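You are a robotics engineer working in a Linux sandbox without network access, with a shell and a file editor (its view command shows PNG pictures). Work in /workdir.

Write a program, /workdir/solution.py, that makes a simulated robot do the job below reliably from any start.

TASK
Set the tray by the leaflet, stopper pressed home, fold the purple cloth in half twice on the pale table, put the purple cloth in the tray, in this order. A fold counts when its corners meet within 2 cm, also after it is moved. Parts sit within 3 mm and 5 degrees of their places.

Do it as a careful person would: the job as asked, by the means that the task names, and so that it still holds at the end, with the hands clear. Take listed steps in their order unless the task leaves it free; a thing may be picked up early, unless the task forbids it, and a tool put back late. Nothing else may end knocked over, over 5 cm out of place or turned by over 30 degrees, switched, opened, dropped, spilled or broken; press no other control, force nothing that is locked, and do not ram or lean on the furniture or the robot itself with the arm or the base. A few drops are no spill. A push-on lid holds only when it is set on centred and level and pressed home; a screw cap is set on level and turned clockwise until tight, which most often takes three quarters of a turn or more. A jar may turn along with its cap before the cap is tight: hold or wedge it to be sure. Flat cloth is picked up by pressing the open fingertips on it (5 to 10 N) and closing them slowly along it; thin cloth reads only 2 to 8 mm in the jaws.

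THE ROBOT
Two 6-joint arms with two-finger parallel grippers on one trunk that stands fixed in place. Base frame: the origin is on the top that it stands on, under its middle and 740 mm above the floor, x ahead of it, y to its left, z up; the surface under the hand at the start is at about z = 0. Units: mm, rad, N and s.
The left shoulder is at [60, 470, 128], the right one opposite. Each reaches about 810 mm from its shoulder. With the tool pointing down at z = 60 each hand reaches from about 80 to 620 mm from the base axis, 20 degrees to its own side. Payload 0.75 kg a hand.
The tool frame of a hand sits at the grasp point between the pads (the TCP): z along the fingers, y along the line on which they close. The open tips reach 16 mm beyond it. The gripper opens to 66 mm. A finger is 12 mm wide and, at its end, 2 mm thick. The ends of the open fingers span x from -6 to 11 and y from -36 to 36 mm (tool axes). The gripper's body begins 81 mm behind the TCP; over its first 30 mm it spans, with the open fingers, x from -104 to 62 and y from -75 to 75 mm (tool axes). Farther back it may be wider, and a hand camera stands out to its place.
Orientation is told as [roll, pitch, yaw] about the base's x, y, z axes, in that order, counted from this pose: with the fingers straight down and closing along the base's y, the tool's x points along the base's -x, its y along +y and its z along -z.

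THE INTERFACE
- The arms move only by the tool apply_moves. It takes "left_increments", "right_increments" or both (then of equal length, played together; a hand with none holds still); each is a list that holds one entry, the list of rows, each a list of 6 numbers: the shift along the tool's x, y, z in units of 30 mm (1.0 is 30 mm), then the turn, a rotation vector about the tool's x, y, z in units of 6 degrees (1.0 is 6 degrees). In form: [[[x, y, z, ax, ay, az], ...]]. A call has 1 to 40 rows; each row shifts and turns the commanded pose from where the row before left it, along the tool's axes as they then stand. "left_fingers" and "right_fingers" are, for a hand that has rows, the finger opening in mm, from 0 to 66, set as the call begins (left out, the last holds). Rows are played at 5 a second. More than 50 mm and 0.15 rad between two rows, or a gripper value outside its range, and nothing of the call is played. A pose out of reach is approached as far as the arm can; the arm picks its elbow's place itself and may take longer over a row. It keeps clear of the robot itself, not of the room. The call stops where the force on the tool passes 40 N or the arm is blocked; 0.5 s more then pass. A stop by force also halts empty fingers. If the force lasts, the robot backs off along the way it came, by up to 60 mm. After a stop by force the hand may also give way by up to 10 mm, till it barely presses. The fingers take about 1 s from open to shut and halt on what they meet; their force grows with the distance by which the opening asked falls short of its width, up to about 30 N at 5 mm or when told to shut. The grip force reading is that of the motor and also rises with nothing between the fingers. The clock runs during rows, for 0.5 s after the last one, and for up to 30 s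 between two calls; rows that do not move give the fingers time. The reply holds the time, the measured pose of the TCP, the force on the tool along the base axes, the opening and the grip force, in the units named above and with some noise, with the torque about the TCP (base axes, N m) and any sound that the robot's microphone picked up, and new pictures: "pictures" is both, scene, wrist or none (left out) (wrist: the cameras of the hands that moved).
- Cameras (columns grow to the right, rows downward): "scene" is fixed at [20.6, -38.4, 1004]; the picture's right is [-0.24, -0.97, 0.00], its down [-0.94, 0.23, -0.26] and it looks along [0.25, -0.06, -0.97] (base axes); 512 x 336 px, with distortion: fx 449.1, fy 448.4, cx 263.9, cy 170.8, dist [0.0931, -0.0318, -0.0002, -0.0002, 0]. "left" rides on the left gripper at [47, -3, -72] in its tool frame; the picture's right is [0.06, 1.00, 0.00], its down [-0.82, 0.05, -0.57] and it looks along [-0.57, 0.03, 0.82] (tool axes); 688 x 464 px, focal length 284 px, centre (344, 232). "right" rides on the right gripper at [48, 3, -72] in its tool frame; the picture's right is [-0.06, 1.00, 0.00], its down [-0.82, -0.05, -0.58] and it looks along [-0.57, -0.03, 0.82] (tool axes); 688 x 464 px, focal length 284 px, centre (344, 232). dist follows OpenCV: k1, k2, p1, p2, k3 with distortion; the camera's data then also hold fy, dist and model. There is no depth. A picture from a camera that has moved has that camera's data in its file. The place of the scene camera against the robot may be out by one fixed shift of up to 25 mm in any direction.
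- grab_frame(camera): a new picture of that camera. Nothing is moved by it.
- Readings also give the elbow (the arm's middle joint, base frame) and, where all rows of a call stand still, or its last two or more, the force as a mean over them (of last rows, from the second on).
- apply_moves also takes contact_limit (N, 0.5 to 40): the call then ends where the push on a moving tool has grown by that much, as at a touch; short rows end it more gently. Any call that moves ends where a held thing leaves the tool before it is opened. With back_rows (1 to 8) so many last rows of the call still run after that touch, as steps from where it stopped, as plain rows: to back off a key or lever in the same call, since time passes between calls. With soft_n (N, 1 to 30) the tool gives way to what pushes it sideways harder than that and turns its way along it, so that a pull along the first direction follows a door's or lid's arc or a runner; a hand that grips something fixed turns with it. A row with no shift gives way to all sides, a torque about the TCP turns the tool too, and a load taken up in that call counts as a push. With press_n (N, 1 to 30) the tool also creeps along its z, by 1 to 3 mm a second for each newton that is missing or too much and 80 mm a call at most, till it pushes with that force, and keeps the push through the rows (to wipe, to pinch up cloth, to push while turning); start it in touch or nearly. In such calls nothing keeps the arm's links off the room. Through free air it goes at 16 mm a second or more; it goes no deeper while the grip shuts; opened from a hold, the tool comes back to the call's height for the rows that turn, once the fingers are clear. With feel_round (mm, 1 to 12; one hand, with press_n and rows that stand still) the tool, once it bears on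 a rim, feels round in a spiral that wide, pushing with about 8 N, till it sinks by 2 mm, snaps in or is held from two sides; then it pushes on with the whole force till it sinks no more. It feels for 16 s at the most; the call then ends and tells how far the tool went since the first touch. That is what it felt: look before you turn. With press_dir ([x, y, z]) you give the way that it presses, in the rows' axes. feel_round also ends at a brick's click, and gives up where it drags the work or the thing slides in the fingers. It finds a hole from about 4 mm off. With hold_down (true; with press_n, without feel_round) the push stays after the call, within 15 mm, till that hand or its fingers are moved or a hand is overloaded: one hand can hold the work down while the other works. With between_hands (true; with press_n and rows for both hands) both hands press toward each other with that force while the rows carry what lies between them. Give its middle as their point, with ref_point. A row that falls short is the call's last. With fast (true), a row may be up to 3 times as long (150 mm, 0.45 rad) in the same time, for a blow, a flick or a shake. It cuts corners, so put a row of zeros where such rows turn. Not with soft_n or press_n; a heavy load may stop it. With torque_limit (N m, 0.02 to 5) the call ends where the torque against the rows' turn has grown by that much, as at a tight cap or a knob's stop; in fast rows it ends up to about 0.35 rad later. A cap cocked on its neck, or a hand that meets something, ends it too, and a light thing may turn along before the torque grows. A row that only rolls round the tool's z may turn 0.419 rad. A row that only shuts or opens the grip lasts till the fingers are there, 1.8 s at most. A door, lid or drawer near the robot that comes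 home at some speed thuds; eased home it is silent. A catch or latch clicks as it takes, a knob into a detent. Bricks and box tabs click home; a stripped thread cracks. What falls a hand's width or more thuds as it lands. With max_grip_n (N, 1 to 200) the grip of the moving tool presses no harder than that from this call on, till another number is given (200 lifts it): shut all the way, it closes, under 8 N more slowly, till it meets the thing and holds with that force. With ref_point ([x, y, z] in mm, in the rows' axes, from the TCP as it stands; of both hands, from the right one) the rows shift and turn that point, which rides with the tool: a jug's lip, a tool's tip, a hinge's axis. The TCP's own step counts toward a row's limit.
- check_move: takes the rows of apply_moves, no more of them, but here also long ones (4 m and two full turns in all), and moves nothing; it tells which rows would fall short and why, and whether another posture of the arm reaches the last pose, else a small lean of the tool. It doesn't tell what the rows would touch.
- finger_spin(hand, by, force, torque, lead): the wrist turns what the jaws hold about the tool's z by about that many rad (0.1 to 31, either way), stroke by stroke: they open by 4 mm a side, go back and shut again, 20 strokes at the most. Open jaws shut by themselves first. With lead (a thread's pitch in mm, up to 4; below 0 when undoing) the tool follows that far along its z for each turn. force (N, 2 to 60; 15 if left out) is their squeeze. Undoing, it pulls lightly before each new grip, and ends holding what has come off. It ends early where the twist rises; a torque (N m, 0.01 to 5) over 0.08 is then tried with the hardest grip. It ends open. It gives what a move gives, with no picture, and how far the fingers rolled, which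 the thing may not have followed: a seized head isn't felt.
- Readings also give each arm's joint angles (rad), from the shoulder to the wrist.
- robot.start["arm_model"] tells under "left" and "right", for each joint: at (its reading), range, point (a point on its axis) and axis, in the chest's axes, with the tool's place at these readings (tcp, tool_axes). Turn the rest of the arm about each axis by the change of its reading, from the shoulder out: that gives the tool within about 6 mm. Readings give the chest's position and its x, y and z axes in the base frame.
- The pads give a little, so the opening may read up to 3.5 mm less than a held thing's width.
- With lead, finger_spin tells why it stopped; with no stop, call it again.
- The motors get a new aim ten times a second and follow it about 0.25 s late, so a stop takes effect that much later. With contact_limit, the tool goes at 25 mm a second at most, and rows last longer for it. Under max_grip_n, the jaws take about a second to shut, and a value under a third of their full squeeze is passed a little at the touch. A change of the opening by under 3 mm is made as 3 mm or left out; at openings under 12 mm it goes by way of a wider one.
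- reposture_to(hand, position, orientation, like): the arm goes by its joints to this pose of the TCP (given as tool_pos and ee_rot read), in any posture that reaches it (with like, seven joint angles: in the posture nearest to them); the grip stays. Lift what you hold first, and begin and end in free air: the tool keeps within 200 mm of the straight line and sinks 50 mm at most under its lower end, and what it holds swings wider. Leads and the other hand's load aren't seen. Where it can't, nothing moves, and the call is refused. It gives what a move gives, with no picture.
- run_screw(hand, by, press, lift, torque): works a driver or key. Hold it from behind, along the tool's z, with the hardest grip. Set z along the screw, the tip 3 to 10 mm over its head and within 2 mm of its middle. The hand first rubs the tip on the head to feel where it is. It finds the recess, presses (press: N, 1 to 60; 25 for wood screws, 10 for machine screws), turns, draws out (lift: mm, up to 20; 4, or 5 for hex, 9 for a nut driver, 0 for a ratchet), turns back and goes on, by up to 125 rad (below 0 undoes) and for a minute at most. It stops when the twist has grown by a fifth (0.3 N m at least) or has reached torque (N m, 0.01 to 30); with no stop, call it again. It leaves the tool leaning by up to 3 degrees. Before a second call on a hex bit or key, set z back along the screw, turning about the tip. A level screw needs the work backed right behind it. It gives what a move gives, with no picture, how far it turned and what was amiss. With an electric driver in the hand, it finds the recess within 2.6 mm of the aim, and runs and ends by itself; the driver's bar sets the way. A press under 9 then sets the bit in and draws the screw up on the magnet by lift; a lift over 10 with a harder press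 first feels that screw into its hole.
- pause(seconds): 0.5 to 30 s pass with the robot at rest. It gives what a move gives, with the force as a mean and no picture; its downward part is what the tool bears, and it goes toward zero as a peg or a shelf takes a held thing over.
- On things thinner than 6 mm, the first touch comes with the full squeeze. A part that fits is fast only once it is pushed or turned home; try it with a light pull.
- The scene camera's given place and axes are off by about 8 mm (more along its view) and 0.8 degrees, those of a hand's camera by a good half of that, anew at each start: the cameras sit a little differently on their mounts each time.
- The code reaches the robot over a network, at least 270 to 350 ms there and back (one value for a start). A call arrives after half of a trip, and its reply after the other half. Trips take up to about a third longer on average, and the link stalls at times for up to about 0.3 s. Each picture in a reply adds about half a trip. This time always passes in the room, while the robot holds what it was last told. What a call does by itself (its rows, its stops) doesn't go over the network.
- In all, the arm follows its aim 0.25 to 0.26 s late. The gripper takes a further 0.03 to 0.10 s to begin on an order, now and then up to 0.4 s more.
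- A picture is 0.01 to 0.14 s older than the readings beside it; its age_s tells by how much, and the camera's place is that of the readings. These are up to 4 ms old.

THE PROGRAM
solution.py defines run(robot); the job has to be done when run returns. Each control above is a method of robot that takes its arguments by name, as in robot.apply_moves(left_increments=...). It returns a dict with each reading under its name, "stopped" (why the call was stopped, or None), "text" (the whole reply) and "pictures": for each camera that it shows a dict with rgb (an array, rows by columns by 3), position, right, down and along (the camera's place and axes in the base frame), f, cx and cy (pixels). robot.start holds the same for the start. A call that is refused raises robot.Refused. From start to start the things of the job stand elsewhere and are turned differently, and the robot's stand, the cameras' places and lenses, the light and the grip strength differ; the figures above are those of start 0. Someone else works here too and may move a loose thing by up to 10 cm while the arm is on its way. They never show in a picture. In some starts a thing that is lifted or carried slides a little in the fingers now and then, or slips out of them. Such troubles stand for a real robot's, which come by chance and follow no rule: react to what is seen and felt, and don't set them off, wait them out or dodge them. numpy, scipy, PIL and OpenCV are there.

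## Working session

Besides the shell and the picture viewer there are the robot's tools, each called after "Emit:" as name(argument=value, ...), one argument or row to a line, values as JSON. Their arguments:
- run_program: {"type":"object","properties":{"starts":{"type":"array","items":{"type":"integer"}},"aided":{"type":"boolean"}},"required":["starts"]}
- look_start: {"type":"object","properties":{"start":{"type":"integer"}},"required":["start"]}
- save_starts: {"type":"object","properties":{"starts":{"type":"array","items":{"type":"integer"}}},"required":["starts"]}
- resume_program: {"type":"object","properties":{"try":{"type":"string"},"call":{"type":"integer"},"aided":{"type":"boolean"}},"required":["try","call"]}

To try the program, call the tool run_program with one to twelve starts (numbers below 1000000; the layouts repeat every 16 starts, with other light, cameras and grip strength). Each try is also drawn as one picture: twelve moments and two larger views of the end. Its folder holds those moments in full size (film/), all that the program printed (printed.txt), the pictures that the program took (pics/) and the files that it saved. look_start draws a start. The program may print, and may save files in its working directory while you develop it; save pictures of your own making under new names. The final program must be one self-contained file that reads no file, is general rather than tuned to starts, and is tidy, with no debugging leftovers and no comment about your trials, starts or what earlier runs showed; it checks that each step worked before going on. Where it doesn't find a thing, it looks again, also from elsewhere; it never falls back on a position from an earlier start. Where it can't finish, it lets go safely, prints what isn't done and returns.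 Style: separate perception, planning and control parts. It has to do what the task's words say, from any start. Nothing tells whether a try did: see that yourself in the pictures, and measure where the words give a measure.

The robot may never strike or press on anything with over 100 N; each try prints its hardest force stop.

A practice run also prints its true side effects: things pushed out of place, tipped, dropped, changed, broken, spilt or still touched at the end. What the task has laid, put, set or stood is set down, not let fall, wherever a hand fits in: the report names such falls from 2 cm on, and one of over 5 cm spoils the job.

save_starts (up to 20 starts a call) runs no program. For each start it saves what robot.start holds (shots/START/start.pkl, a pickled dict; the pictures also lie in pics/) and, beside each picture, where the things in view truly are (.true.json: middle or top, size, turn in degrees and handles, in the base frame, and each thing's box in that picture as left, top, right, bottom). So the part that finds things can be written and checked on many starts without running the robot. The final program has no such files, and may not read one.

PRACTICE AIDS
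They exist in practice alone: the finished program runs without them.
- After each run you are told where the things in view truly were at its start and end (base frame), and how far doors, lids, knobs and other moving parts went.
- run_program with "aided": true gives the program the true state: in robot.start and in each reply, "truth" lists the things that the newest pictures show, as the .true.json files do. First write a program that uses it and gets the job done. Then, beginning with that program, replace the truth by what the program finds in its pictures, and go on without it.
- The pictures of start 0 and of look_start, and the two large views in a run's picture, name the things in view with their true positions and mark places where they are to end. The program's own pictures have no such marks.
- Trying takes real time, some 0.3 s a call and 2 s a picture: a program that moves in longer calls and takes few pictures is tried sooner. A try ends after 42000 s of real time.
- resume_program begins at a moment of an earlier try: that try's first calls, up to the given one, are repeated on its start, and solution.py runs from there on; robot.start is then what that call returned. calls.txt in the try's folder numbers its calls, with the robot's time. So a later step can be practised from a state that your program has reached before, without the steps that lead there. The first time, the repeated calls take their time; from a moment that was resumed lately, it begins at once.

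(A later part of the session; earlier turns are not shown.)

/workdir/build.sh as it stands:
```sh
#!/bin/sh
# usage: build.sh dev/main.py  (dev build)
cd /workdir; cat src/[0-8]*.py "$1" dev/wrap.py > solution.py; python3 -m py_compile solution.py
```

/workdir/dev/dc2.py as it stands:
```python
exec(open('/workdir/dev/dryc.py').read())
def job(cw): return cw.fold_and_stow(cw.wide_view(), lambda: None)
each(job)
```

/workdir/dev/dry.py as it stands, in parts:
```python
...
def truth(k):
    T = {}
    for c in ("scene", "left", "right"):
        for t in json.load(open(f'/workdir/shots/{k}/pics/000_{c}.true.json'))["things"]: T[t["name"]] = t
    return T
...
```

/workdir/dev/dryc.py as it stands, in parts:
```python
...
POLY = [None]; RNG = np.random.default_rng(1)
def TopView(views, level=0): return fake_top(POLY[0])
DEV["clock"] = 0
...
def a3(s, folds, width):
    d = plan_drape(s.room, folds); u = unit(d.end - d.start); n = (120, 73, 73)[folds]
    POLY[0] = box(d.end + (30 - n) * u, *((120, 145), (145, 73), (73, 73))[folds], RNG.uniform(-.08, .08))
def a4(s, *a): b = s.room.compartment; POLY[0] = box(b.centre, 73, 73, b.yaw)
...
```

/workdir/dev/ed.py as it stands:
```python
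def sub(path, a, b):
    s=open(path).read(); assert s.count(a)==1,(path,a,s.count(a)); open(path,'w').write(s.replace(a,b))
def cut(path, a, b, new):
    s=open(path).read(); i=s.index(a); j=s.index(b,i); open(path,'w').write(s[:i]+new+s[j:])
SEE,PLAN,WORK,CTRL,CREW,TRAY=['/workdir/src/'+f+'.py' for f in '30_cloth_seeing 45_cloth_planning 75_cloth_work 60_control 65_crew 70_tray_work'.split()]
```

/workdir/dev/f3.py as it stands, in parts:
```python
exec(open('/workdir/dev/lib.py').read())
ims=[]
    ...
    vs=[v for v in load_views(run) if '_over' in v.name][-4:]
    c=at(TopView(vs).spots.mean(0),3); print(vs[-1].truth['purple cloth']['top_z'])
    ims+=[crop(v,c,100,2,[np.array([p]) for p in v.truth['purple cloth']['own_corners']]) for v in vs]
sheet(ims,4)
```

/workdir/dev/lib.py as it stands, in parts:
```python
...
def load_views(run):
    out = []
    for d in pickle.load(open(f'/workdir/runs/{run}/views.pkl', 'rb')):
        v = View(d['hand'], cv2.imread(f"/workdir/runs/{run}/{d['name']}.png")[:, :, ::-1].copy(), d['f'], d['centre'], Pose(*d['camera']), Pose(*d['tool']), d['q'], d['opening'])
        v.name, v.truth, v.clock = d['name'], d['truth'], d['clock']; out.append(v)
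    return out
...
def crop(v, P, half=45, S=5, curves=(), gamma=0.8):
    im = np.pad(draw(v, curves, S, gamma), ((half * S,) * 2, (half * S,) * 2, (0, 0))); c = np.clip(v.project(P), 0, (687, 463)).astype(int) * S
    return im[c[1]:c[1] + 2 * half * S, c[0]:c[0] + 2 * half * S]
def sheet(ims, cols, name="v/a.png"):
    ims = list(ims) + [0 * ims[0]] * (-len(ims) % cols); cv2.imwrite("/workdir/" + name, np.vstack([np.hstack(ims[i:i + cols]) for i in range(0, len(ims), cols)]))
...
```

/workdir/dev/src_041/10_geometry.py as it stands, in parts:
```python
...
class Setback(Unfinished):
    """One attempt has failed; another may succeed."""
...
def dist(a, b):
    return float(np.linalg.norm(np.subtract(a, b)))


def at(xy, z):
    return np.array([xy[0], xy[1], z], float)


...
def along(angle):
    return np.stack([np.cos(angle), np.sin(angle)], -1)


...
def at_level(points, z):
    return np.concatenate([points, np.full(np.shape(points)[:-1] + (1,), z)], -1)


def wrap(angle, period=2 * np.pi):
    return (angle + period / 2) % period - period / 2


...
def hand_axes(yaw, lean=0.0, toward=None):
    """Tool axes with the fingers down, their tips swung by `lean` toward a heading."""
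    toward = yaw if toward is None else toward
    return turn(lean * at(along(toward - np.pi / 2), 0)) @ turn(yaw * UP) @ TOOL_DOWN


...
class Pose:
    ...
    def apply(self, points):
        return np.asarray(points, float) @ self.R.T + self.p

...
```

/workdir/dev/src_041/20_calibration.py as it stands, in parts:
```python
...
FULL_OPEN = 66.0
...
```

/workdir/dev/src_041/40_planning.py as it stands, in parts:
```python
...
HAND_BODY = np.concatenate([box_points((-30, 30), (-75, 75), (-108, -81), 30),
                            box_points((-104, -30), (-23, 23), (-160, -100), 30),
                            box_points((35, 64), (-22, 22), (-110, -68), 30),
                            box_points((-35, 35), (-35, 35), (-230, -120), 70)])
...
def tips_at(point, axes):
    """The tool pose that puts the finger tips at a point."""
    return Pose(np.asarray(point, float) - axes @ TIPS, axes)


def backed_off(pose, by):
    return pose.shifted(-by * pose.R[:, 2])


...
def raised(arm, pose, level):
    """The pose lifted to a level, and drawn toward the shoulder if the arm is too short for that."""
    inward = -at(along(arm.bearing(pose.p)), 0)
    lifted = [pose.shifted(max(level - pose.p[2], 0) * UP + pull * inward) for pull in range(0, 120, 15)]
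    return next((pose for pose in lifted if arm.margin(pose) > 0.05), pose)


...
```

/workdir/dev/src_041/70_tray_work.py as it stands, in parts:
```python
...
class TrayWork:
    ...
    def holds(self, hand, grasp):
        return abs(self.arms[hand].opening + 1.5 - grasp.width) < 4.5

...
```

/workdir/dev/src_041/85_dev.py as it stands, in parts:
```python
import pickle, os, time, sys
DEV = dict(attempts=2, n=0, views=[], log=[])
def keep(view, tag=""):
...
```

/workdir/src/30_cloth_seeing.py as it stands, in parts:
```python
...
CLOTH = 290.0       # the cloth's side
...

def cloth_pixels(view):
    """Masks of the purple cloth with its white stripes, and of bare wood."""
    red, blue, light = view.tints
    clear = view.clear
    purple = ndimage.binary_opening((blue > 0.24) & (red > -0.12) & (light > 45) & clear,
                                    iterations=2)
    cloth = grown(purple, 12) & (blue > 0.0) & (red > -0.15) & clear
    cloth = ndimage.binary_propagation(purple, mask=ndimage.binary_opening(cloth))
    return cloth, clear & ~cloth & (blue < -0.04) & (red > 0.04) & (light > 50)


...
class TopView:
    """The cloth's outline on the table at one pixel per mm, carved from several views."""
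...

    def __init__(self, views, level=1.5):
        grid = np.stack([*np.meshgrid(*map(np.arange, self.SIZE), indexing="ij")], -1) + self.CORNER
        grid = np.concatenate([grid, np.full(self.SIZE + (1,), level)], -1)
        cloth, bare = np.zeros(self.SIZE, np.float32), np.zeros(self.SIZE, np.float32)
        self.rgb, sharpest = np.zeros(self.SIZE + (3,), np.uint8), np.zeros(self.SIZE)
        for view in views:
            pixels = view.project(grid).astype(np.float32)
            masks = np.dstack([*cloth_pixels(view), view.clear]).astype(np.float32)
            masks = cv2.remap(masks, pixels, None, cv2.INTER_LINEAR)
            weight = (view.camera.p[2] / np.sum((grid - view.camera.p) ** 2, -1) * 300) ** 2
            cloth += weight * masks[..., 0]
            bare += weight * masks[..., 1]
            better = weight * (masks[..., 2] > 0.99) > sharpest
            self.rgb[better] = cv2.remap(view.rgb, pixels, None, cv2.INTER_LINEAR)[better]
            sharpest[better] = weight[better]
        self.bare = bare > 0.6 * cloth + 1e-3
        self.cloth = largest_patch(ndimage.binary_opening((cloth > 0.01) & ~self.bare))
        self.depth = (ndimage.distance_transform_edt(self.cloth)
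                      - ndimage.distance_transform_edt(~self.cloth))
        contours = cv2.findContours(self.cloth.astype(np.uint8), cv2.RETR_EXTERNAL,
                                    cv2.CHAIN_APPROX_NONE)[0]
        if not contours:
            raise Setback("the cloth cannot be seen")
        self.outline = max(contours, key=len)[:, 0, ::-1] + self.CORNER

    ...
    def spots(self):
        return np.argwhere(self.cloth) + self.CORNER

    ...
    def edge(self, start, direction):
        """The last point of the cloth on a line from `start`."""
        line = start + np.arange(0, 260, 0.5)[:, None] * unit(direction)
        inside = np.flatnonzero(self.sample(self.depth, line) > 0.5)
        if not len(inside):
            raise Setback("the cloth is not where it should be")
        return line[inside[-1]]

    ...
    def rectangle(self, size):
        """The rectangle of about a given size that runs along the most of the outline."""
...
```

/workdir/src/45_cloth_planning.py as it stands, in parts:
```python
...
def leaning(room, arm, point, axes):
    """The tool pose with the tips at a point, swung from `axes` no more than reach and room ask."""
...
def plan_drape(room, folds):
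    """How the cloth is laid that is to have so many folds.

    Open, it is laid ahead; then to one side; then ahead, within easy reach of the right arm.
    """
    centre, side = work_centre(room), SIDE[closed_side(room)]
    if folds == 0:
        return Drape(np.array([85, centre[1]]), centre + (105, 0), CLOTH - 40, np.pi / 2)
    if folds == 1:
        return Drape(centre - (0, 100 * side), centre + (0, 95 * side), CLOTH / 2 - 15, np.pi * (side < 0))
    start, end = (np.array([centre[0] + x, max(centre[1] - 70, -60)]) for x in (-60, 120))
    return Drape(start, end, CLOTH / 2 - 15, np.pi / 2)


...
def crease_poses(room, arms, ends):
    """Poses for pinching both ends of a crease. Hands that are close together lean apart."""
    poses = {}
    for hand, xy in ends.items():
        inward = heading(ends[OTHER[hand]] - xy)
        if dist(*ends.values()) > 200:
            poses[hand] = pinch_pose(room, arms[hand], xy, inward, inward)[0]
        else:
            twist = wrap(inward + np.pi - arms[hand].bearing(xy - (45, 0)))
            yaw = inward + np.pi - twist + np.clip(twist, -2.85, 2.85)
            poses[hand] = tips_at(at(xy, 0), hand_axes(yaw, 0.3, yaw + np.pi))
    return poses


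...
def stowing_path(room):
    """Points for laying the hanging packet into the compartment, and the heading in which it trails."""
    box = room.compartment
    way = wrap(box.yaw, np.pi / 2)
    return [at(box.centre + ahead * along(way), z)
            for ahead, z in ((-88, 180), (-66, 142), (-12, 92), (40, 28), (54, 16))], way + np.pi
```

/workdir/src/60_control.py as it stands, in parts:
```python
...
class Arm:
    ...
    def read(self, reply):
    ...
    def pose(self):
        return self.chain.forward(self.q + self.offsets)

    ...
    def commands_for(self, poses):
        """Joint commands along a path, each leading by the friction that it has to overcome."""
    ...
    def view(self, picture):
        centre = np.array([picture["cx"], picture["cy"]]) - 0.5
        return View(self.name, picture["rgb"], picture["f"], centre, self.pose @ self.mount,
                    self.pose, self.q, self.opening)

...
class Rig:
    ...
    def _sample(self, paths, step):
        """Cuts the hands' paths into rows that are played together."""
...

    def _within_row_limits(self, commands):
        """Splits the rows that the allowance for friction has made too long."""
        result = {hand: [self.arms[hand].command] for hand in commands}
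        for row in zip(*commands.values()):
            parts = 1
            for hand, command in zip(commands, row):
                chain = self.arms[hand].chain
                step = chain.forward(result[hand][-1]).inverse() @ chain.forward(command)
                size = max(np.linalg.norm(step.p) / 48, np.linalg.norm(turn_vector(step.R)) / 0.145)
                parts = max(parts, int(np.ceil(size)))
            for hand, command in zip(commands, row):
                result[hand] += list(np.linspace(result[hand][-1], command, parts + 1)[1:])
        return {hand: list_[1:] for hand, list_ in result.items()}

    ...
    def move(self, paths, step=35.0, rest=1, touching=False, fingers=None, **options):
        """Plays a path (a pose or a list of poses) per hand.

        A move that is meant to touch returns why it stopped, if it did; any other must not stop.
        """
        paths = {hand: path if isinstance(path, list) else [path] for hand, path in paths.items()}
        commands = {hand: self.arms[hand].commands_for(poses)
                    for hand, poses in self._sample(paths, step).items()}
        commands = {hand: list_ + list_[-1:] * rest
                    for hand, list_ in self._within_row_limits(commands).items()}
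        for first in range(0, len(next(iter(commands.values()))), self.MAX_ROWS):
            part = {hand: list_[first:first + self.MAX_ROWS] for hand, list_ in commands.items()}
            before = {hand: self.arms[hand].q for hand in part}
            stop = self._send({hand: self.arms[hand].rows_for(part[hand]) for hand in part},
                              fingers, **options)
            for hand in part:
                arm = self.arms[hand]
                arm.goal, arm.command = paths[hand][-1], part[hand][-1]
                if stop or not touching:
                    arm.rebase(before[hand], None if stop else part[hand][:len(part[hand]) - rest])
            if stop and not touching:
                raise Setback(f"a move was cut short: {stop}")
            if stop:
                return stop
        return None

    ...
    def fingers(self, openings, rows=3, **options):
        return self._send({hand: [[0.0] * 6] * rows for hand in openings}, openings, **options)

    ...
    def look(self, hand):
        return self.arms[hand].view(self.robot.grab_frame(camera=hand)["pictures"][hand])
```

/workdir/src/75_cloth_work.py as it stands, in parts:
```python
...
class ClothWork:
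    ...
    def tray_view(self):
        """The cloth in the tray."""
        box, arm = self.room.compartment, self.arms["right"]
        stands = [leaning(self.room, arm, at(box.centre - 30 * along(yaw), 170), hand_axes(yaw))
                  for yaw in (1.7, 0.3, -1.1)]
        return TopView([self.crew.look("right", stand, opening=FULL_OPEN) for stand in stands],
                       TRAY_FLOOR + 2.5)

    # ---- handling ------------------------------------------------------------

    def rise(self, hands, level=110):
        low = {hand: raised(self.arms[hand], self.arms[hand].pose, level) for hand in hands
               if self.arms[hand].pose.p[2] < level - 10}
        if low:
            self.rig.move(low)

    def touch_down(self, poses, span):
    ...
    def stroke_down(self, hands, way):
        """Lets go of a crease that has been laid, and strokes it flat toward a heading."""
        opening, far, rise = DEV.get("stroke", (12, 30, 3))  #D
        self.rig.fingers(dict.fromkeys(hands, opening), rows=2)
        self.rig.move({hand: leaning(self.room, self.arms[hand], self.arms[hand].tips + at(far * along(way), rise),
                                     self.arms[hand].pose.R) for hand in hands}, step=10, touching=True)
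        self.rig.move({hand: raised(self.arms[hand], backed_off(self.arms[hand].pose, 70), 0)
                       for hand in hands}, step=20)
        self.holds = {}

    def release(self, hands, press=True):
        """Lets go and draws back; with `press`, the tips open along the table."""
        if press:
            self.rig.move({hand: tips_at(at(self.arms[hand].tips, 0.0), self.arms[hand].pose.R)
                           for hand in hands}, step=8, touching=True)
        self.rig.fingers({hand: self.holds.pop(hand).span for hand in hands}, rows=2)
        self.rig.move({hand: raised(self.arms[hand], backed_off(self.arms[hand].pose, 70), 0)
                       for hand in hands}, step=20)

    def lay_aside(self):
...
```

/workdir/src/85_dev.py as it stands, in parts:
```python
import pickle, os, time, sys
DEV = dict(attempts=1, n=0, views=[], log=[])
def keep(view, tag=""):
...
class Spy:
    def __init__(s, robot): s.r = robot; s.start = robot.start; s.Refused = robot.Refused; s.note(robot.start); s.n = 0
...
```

View /workdir/v/a.png

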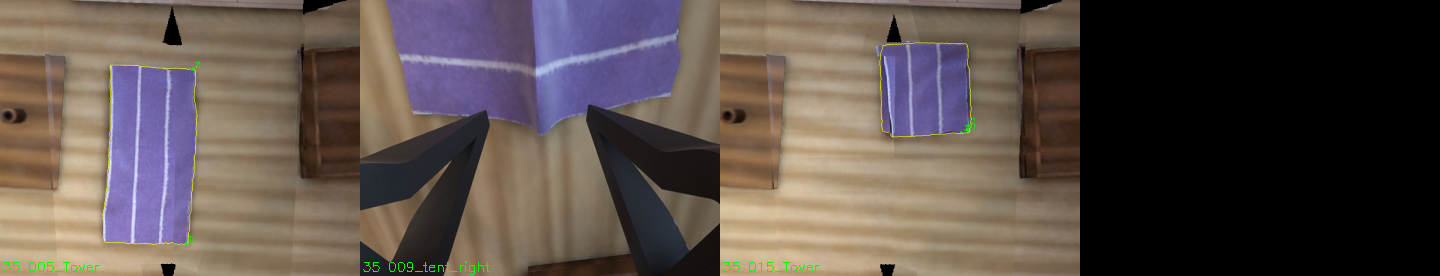

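```bash
cd /workdir
cat > dev/f4.py <<'E'
exec(open('/workdir/dev/lib.py').read())
ims=[]
for run in sys.argv[1:]:
    n=int(sorted(glob.glob(f'runs/{run}/d*_Ttray.png'))[-1].split('/')[-1][1:4])
    vs=[v for v in load_views(run) if n-4<int(v.name[1:4])<n]
    top=TopView(vs,TRAY_FLOOR+2.5); c=at(top.spots.mean(0),10)
    for v in vs:
        a,b=cloth_pixels(v); v2=replace(v,rgb=np.where((~a&~b)[...,None],(v.rgb//2+(0,60,0)).astype(np.uint8),v.rgb))
        ims.append(crop(v2,c,200,1,[at_level(top.outline,10.5)]+[np.array([p]) for p in v.truth['purple cloth']['own_corners']],colour=(0,255,255)))
sheet(ims,3)
E
python3 dev/f4.py 042_start44
```

```text
Traceback (most recent call last):
  File "/workdir/dev/f4.py", line 9, in <module>
    ims.append(crop(v2,c,200,1,[at_level(top.outline,10.5)]+[np.array([p]) for p in v.truth['purple cloth']['own_corners']],colour=(0,255,255)))
               ~~~~^^^^^^^^^^^^^^^^^^^^^^^^^^^^^^^^^^^^^^^^^^^^^^^^^^^^^^^^^^^^^^^^^^^^^^^^^^^^^^^^^^^^^^^^^^^^^^^^^^^^^^^^^^^^^^^^^^^^^^^^^^^^
TypeError: crop() got an unexpected keyword argument 'colour'
```

View /workdir/v/a.png

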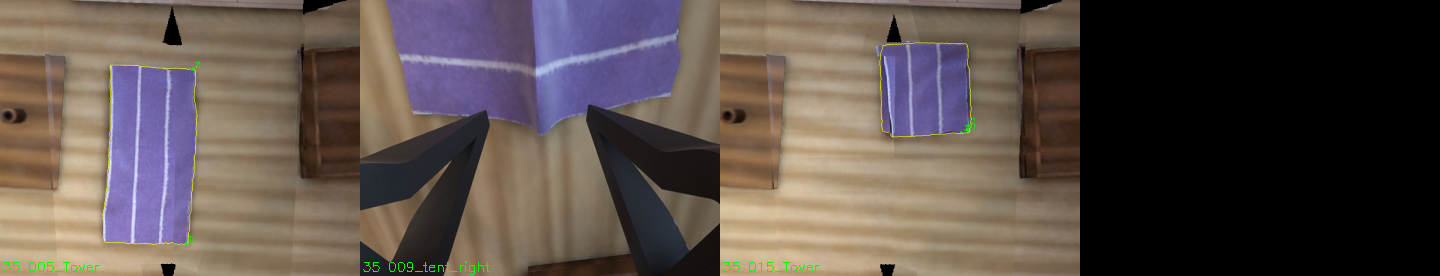

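```bash
cd /workdir && sed -i 's/,colour=(0,255,255))/)/' dev/f4.py && python3 dev/f4.py 042_start44
```

```text
(no output)
```

View /workdir/v/a.png

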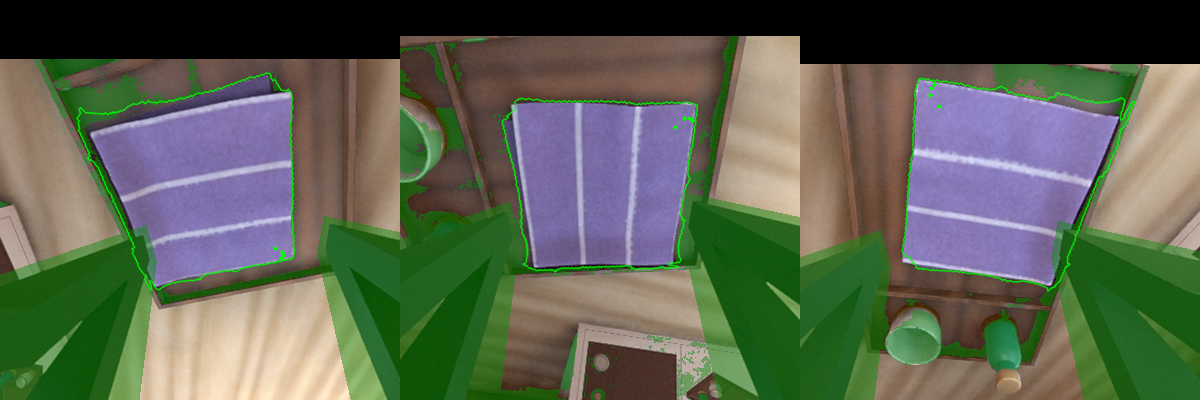

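```bash
cd /workdir && sed -n 1,125p src/40_planning.py
```

```text
# =============================================================================
# Planning: free space, routes, grasps and placements
# =============================================================================

SIDE = {"left": 1, "right": -1}
OTHER = {"left": "right", "right": "left"}


def box_points(xs, ys, zs, step=25.0):
    return lattice(*[np.linspace(a, b, int(np.ceil((b - a) / step)) + 1) for a, b in (xs, ys, zs)])


HAND_BODY = np.concatenate([box_points((-30, 30), (-75, 75), (-108, -81), 30),
                            box_points((-104, -30), (-23, 23), (-160, -100), 30),
                            box_points((35, 64), (-22, 22), (-110, -68), 30),
                            box_points((-35, 35), (-35, 35), (-230, -120), 70)])
FINGER = np.array([(x, y, z) for z, xs, thick in ((16, (-3, 9), 2), (6, (-4, 12), 8),
                                                  (-6, (-7, 15), 14), (-19, (-13, 16), 21),
                                                  (-32, (-19, 18), 29), (-55, (-30, 30), 29))
                   for x in xs for y in (0, thick)], float)


def finger_points(opening):
    finger = FINGER + (0, opening / 2, 0)
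    return np.concatenate([finger, finger * (1, -1, 1)])


def hand_points(opening):
    return np.concatenate([finger_points(opening), HAND_BODY])


def tips_at(point, axes):
    """The tool pose that puts the finger tips at a point."""
    return Pose(np.asarray(point, float) - axes @ TIPS, axes)


def backed_off(pose, by):
    return pose.shifted(-by * pose.R[:, 2])


@dataclass
class Room:
    """What is known to be on the table."""
    leaflet: Leaflet
    tray: Slab = None
    board: Slab = None
    shirt: Heap = None
    cloth: Heap = None
    parts: dict = field(default_factory=dict)

    def clearance(self, points, but=(), board=True):
        """The distance of points from everything that a hand must not push, except the table."""
        pole = np.hypot(points[..., 0], points[..., 1]) - np.where(points[..., 2] < 110, 48, 28)
        things = [self.leaflet, self.tray, board and self.board, self.shirt]
        things += [part for shape, part in self.parts.items() if shape not in but]
        return np.min([pole] + [thing.distance(points) for thing in things if thing], axis=0)

    @property
    def compartment(self):
        """The tray's large compartment, which is for the cloth."""
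        return Slab((198, 198, TRAY_FLOOR), self.tray.point(-45, 0), self.tray.yaw)

    def may_hold(self, points):
        """Whether a part can be at these points."""
        return ((self.leaflet.distance(points) > 5) & (np.hypot(*points.T[:2]) > 58)
                & (self.shirt.distance(points) > -1))

    def level(self, xy):
        """The height of the surface that a part at xy rests on."""
        return max(BOARD_TOP * (self.board.aside(xy) < 0), TRAY_FLOOR * (self.tray.aside(xy) < 0))

    def free_spots(self, xs, ys, but=(), cloth=True):
        """Places on the table with their distance from the nearest thing."""
        spots = lattice(np.arange(*xs, 20.0), np.arange(*ys, 20.0))
        room = self.clearance(at_level(spots, 8), but)
        if cloth and self.cloth:
            room = np.minimum(room, self.cloth.distance(at_level(spots, 8)))
        return spots, room


def pose_merit(room, arm, pose, opening, but, approach=60):
    """Rates a hand's pose and the straight way into it: 0 is ideal, None is not possible."""
    margin = min(arm.margin(pose), arm.margin(backed_off(pose, approach)))
    if margin < 0.09:
        return None
    fingers, body = pose.apply(finger_points(opening)), pose.apply(HAND_BODY)
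    gap = min(room.clearance(fingers, but).min() + 4, fingers[:, 2].min() + 6,
              room.clearance(body, but).min() - 4, body[:, 2].min() - 4)
    if gap < 7:
        return None
    lean, twist = angle_between(pose.R[:, 2], -UP), abs(wrap(pose.yaw - arm.bearing(pose.p)))
    return min(gap - 22, 0) / 15 + 3 * min(margin - 0.25, 0) - lean - lean ** 2 / 2 - 0.08 * twist


@dataclass
class Grasp:
    pose: Pose
    width: float
    merit: float
    in_cloth: bool

    @property
    def opening(self):
        return min(self.width + 20, FULL_OPEN)


# Where each part may be held: height on its axis, reach of the tips beyond that, and a penalty.
HOLDS = {FLASK: [(33, 8, 0.0), (66, 5, 1.0)], STOPPER: [(16.5, 3.5, 0.0)],
         BOWL: [(37, 10, 0.0), (34, 2, 1.0)]}


def grasps(room, arm, part):
    """The ways in which an arm can take a part across its axis, the best first."""
    if abs(part.axis[2]) > 0.7:
        closings = unit(np.cross(at_level(along(np.radians(np.arange(0, 360, 15))), 0), part.axis))
        leans, upright = (0, -0.2, 0.2, -0.4, 0.4, 0.6), part.axis * np.sign(part.axis[2])
    else:
        closings = unit(np.cross(UP, part.axis)) * [[1], [-1]]
        leans, upright = np.arange(-0.9, 0.91, 0.15), UP
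    found = []
    for (height, depth, penalty), y, lean in itertools.product(HOLDS[part.shape], closings, leans):
        z = turn(lean * y) @ -upright
        pose = tips_at(part.point(height) + depth * z, np.c_[np.cross(y, z), y, z])
        grasp = Grasp(pose, 2 * float(part.shape.radius_at(height)), 0.0, False)
        merit = pose_merit(room, arm, pose, grasp.opening, [part.shape])
```

```bash
cd /workdir && cat > /tmp/g.py <<'E'
exec(open('/workdir/dev/lib.py').read())
from scipy.spatial.distance import cdist
def gap(d,l1,l2,z1=60,z2=70):
    a=tips_at((0,0,z1),hand_axes(np.pi/2,l1,-np.pi/2)); b=tips_at((0,-d,z2),hand_axes(-np.pi/2,l2,np.pi/2))
    return round(cdist(a.apply(HAND_BODY),b.apply(HAND_BODY)).min())
def gap2(d,l1,l2,z1=60,z2=70):
    a=tips_at((0,0,z1),hand_axes(-np.pi/2,l1,-np.pi/2)); b=tips_at((0,-d,z2),hand_axes(np.pi/2,l2,np.pi/2))
    return round(cdist(a.apply(HAND_BODY),b.apply(HAND_BODY)).min())
for d in (40,60,80,100,114,140,160): print(d,gap(d,0,.3),gap(d,.3,.3),gap2(d,0,0))
vs=[v for v in load_views('045_start35') if '_over' in v.name][-4:]; top=TopView(vs); sh=top.rectangle(np.array([290,145.])); print([top.edge(sh.centre,along(sh.yaw+s*np.pi/2)) for s in (1,-1)])
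E
python3 /tmp/g.py; head -30 src/10_geometry.py
```

```text
40 6 2 6
60 2 10 8
80 9 16 5
100 6 35 12
114 20 48 8
140 46 74 8
160 66 94 11
[array([224.4, 139.6]), array([261.2, -42.2])]
import itertools
from dataclasses import dataclass, field, replace
from functools import cached_property

import cv2
import numpy as np
from scipy import ndimage
from scipy.spatial import cKDTree
from scipy.spatial.transform import Rotation

HANDS = ("left", "right")
UP = np.array([0.0, 0.0, 1.0])
TOOL_DOWN = np.diag([-1.0, 1.0, -1.0])


class Unfinished(Exception):
    """A step could not be done, even after looking and trying again."""


class Setback(Unfinished):
    """One attempt has failed; another may succeed."""


# =============================================================================
# Geometry and kinematics
# =============================================================================

def unit(v):
    v = np.asarray(v, float)
    return v / np.maximum(np.linalg.norm(v, axis=-1, keepdims=True), 1e-9)
```

```bash
cd /workdir && cat > /tmp/e.py <<'E'
exec(open('dev/ed.py').read())
sub(CTRL, '''        commands = {hand: self.arms[hand].commands_for(poses)
                    for hand, poses in self._sample(paths, step).items()}
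''', '''        poses = self._sample(paths, step)
        self._keep_apart(poses)
        commands = {hand: self.arms[hand].commands_for(poses[hand]) for hand in poses}
''')
sub(CTRL, '''    def _within_row_limits(self, commands):''', '''    def _keep_apart(self, poses):
        """Refuses rows that would bring the hands together."""
        count = len(next(iter(poses.values())))
        tracks = [[arm.pose] + poses.get(hand, [arm.pose] * count) for hand, arm in self.arms.items()]
        gaps = [cdist(left.apply(HAND_BODY), right.apply(HAND_BODY)).min() for left, right in zip(*tracks)]
        if min(gaps) < min(19, gaps[0] - 4):
            raise Setback("the hands would meet")

    def _within_row_limits(self, commands):''')
sub('src/10_geometry.py', "from scipy.spatial.transform", "from scipy.spatial.distance import cdist\nfrom scipy.spatial.transform")
sub(SEE, "def cloth_pixels(view):", "def cloth_pixels(view, darkest=50):")
sub(SEE, "(red > 0.04) & (light > 50)", "(red > 0.04) & (light > darkest)")
sub(SEE, "def __init__(self, views, level=1.5):", "def __init__(self, views, level=1.5, darkest=50):")
sub(SEE, "[*cloth_pixels(view), view.clear]", "[*cloth_pixels(view, darkest), view.clear]")
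cut(WORK, '''        """The cloth in the tray."""''', "    # ---- handling", '''        """The cloth in the tray, looking along each of its four edges from straight above."""
        box, views = self.room.compartment, []
        for quarter, aside in ((0, 70), (0, -70), (1, 80), (1, -80)):
            yaw = wrap(box.yaw, np.pi / 2) + quarter * np.pi / 2
            xy = box.centre - 30 * along(yaw) + aside * along(yaw + np.pi / 2)
            stand = leaning(self.room, self.arms["right"], at(xy, 170), hand_axes(yaw))
            views.append(self.crew.look("right", stand, opening=FULL_OPEN))
        return TopView(views, TRAY_FLOOR + 2.5, 15)

''')
sub(PLAN, "for x in (-60, 120))", "for x in (-85, 75))")
sub(PLAN, "if dist(*ends.values()) > 200:", "if dist(*ends.values()) > 235:")
sub(PLAN, "centre + (105, 0), CLOTH - 40", "centre + (100, 0), CLOTH - 40")
sub(PLAN, "centre + (0, 95 * side), CLOTH / 2 - 15", "centre + (0, 65 * side), CLOTH / 2 - 15")
sub(WORK, '''        opening, far, rise = DEV.get("stroke", (12, 30, 3))  #D
        self.rig.fingers(dict.fromkeys(hands, opening), rows=2)
        self.rig.move({hand: leaning(self.room, self.arms[hand], self.arms[hand].tips + at(far * along(way), rise),
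                                     self.arms[hand].pose.R) for hand in hands}, step=10, touching=True)
        self.rig.move({hand: raised(self.arms[hand], backed_off(self.arms[hand].pose, 70), 0)
                       for hand in hands}, step=20)
        self.holds = {}
''', '''        arms = {hand: self.arms[hand] for hand in hands}
        self.rig.fingers(dict.fromkeys(hands, 12), rows=2)
        self.rig.move({hand: leaning(self.room, arm, arm.tips + at(30 * along(way), 6), arm.pose.R)
                       for hand, arm in arms.items()}, step=10, touching=True)
        self.draw_back(hands)

    def draw_back(self, hands):
        for hand in hands:
            del self.holds[hand]
        self.rig.move({hand: raised(self.arms[hand], backed_off(self.arms[hand].pose, 70), 0)
                       for hand in hands}, step=20)
''')
sub(WORK, '''        self.rig.fingers({hand: self.holds.pop(hand).span for hand in hands}, rows=2)
        self.rig.move({hand: raised(self.arms[hand], backed_off(self.arms[hand].pose, 70), 0)
                       for hand in hands}, step=20)
''', '''        self.rig.fingers({hand: self.holds[hand].span for hand in hands}, rows=2)
        self.draw_back(hands)
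''')
sub('src/85_dev.py', "attempts=1", "attempts=2")
E
python3 /tmp/e.py; python3 dev/dc2.py "range(16)" q 2>&1 | cut -c1-220;  python3 dev/dry.py "range(16)" none 2>&1 | cut -c1-120 | tail -16
```

```text
0 EXC TypeError('TopView() takes from 1 to 2 positional arguments but 3 were given') ['fold_and_stow:2547', 'is_stowed:2527', 'tray_view:2210']
1 EXC TypeError('TopView() takes from 1 to 2 positional arguments but 3 were given') ['fold_and_stow:2547', 'is_stowed:2527', 'tray_view:2210']
2 EXC TypeError('TopView() takes from 1 to 2 positional arguments but 3 were given') ['fold_and_stow:2547', 'is_stowed:2527', 'tray_view:2210']
3 EXC TypeError('TopView() takes from 1 to 2 positional arguments but 3 were given') ['fold_and_stow:2547', 'is_stowed:2527', 'tray_view:2210']
4 EXC TypeError('TopView() takes from 1 to 2 positional arguments but 3 were given') ['fold_and_stow:2547', 'is_stowed:2527', 'tray_view:2210']
5 EXC TypeError('TopView() takes from 1 to 2 positional arguments but 3 were given') ['fold_and_stow:2547', 'is_stowed:2527', 'tray_view:2210']
6 EXC TypeError('TopView() takes from 1 to 2 positional arguments but 3 were given') ['fold_and_stow:2547', 'is_stowed:2527', 'tray_view:2210']
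7 EXC TypeError('TopView() takes from 1 to 2 positional arguments but 3 were given') ['fold_and_stow:2547', 'is_stowed:2527', 'tray_view:2210']
8 EXC TypeError('TopView() takes from 1 to 2 positional arguments but 3 were given') ['fold_and_stow:2547', 'is_stowed:2527', 'tray_view:2210']
9 EXC TypeError('TopView() takes from 1 to 2 positional arguments but 3 were given') ['fold_and_stow:2547', 'is_stowed:2527', 'tray_view:2210']
10 EXC TypeError('TopView() takes from 1 to 2 positional arguments but 3 were given') ['fold_and_stow:2547', 'is_stowed:2527', 'tray_view:2210']
11 EXC TypeError('TopView() takes from 1 to 2 positional arguments but 3 were given') ['fold_and_stow:2547', 'is_stowed:2527', 'tray_view:2210']
12 EXC TypeError('TopView() takes from 1 to 2 positional arguments but 3 were given') ['fold_and_stow:2547', 'is_stowed:2527', 'tray_view:2210']
13 EXC TypeError('TopView() takes from 1 to 2 positional arguments but 3 were given') ['fold_and_stow:2547', 'is_stowed:2527', 'tray_view:2210']
14 EXC TypeError('TopView() takes from 1 to 2 positional arguments but 3 were given') ['fold_and_stow:2547', 'is_stowed:2527', 'tray_view:2210']
15 EXC TypeError('TopView() takes from 1 to 2 positional arguments but 3 were given') ['fold_and_stow:2547', 'is_stowed:2527', 'tray_view:2210']
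== layout 8
  ok rows 969 t 4
== layout 9
  ok rows 1093 t 5
== layout 10
  ok rows 1082 t 5
== layout 11
  ok rows 988 t 3
== layout 12
  ok rows 960 t 3
== layout 13
  ok rows 900 t 3
== layout 14
  ok rows 895 t 3
== layout 15
  ok rows 1242 t 14
```

```bash
cd /workdir && sed -i 's/def TopView(views, level=0)/def TopView(views, level=0, d=0)/; s/d.end + (30 - n) \* u/d.end + (60 - n) * u/' dev/dryc.py; python3 dev/dc2.py "range(16)" q 2>&1 | cut -c1-160
```

```text
0 ok None [275. -35.] 1545 [20, 7] [['fold', 'drape', 'carry', ('left', 'pole', array([141.,  65., 138.]))], ['stow', 'stroke_down', ('right', 'tray', array([ 4
1 ok None [275.  -5.] 1556 [22, 7] [['stow', 'stroke_down', ('right', 'tray', array([ 434., -316.,   22.]))]]
2 ok None [275.  -5.] 1553 [22, 7] [['stow', 'stroke_down', ('right', 'tray', array([ 395., -311.,   22.]))]]
3 ok None [275. -10.] 1549 [23, 7] [['stow', 'stroke_down', ('right', 'tray', array([ 429., -319.,   22.]))]]
4 ok None [275. -50.] 1547 [22, 7] [['stow', 'stroke_down', ('right', 'tray', array([ 369., -344.,   22.]))]]
5 ok None [275. -55.] 1553 [23, 6] [['stow', 'stroke_down', ('right', 'tray', array([ 451., -395.,   22.]))]]
6 ok None [275.   5.] 1555 [22, 7] [['stow', 'stroke_down', ('right', 'tray', array([ 376., -300.,   22.]))]]
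7 ok None [275.  20.] 1551 [22, 7] [['stow', 'stroke_down', ('right', 'tray', array([ 356., -273.,   22.]))]]
8 ok None [275.   0.] 1552 [22, 8] []
9 ok None [275.  20.] 1557 [22, 7] [['stow', 'stroke_down', ('right', 'tray', array([ 389., -274.,   22.]))]]
10 ok None [275. -10.] 1551 [22, 7] [['stow', 'stroke_down', ('right', 'tray', array([ 422., -297.,   22.]))]]
11 ok None [275.  10.] 1549 [22, 7] [['stow', 'stroke_down', ('right', 'tray', array([ 417., -306.,   22.]))]]
12 ok None [275. -60.] 1561 [23, 7] [['stow', 'stroke_down', ('right', 'tray', array([ 417., -339.,   22.]))]]
13 ok None [275.   0.] 1553 [22, 7] [['stow', 'stroke_down', ('right', 'tray', array([ 421., -333.,   22.]))]]
14 ok None [270.6 -10. ] 1547 [23, 7] [['stow', 'stroke_down', ('right', 'tray', array([ 397., -309.,   22.]))]]
15 ok None [275. -10.] 1545 [22, 7] [['stow', 'stroke_down', ('right', 'tray', array([ 384., -302.,   22.]))]]
```

```bash
cd /workdir && cat > /tmp/e.py <<'E'
exec(open('dev/ed.py').read())
sub(CTRL, "min(19, gaps[0] - 4)", "min(12, gaps[0] - 4)")
sub(PLAN, "(-12, 92), (40, 28), (54, 16))", "(-14, 92), (34, 30), (47, 16))")
E
python3 /tmp/e.py; python3 dev/dc2.py "[0,5]" q 2>&1 | cut -c1-100; ./build.sh src/90_main.py; cat dev/sumr.py
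```

```text
0 ok None [275. -35.] 1545 [20, 10] [['fold', 'drape', 'carry', ('left', 'pole', array([141.,  65., 
5 ok None [275. -55.] 1549 [23, 10] []
import sys,glob,re
# usage: sumr.py run [pattern] [full]  -> compact log of cloth steps
run=sys.argv[1]; pat=sys.argv[2] if len(sys.argv)>2 else r'TRAY SET|SPREAD|SETBACK|sheet|scooped|END|stop\]'
for d in sorted(glob.glob(f'/workdir/runs/{run}*'),key=lambda d:int(d.split('start')[-1])):
    print('==',d.split('/')[-1],open(d+'/printed.txt').read().strip()[:200].replace('Not done: folding the cloth and putting it in the tray','ND'))
    for l in open(d+'/log.txt'):
        if re.search(pat,l): print(' ',(l if len(sys.argv)>3 else re.sub(r' cloth \(.*','',l)).strip()[:190])
```

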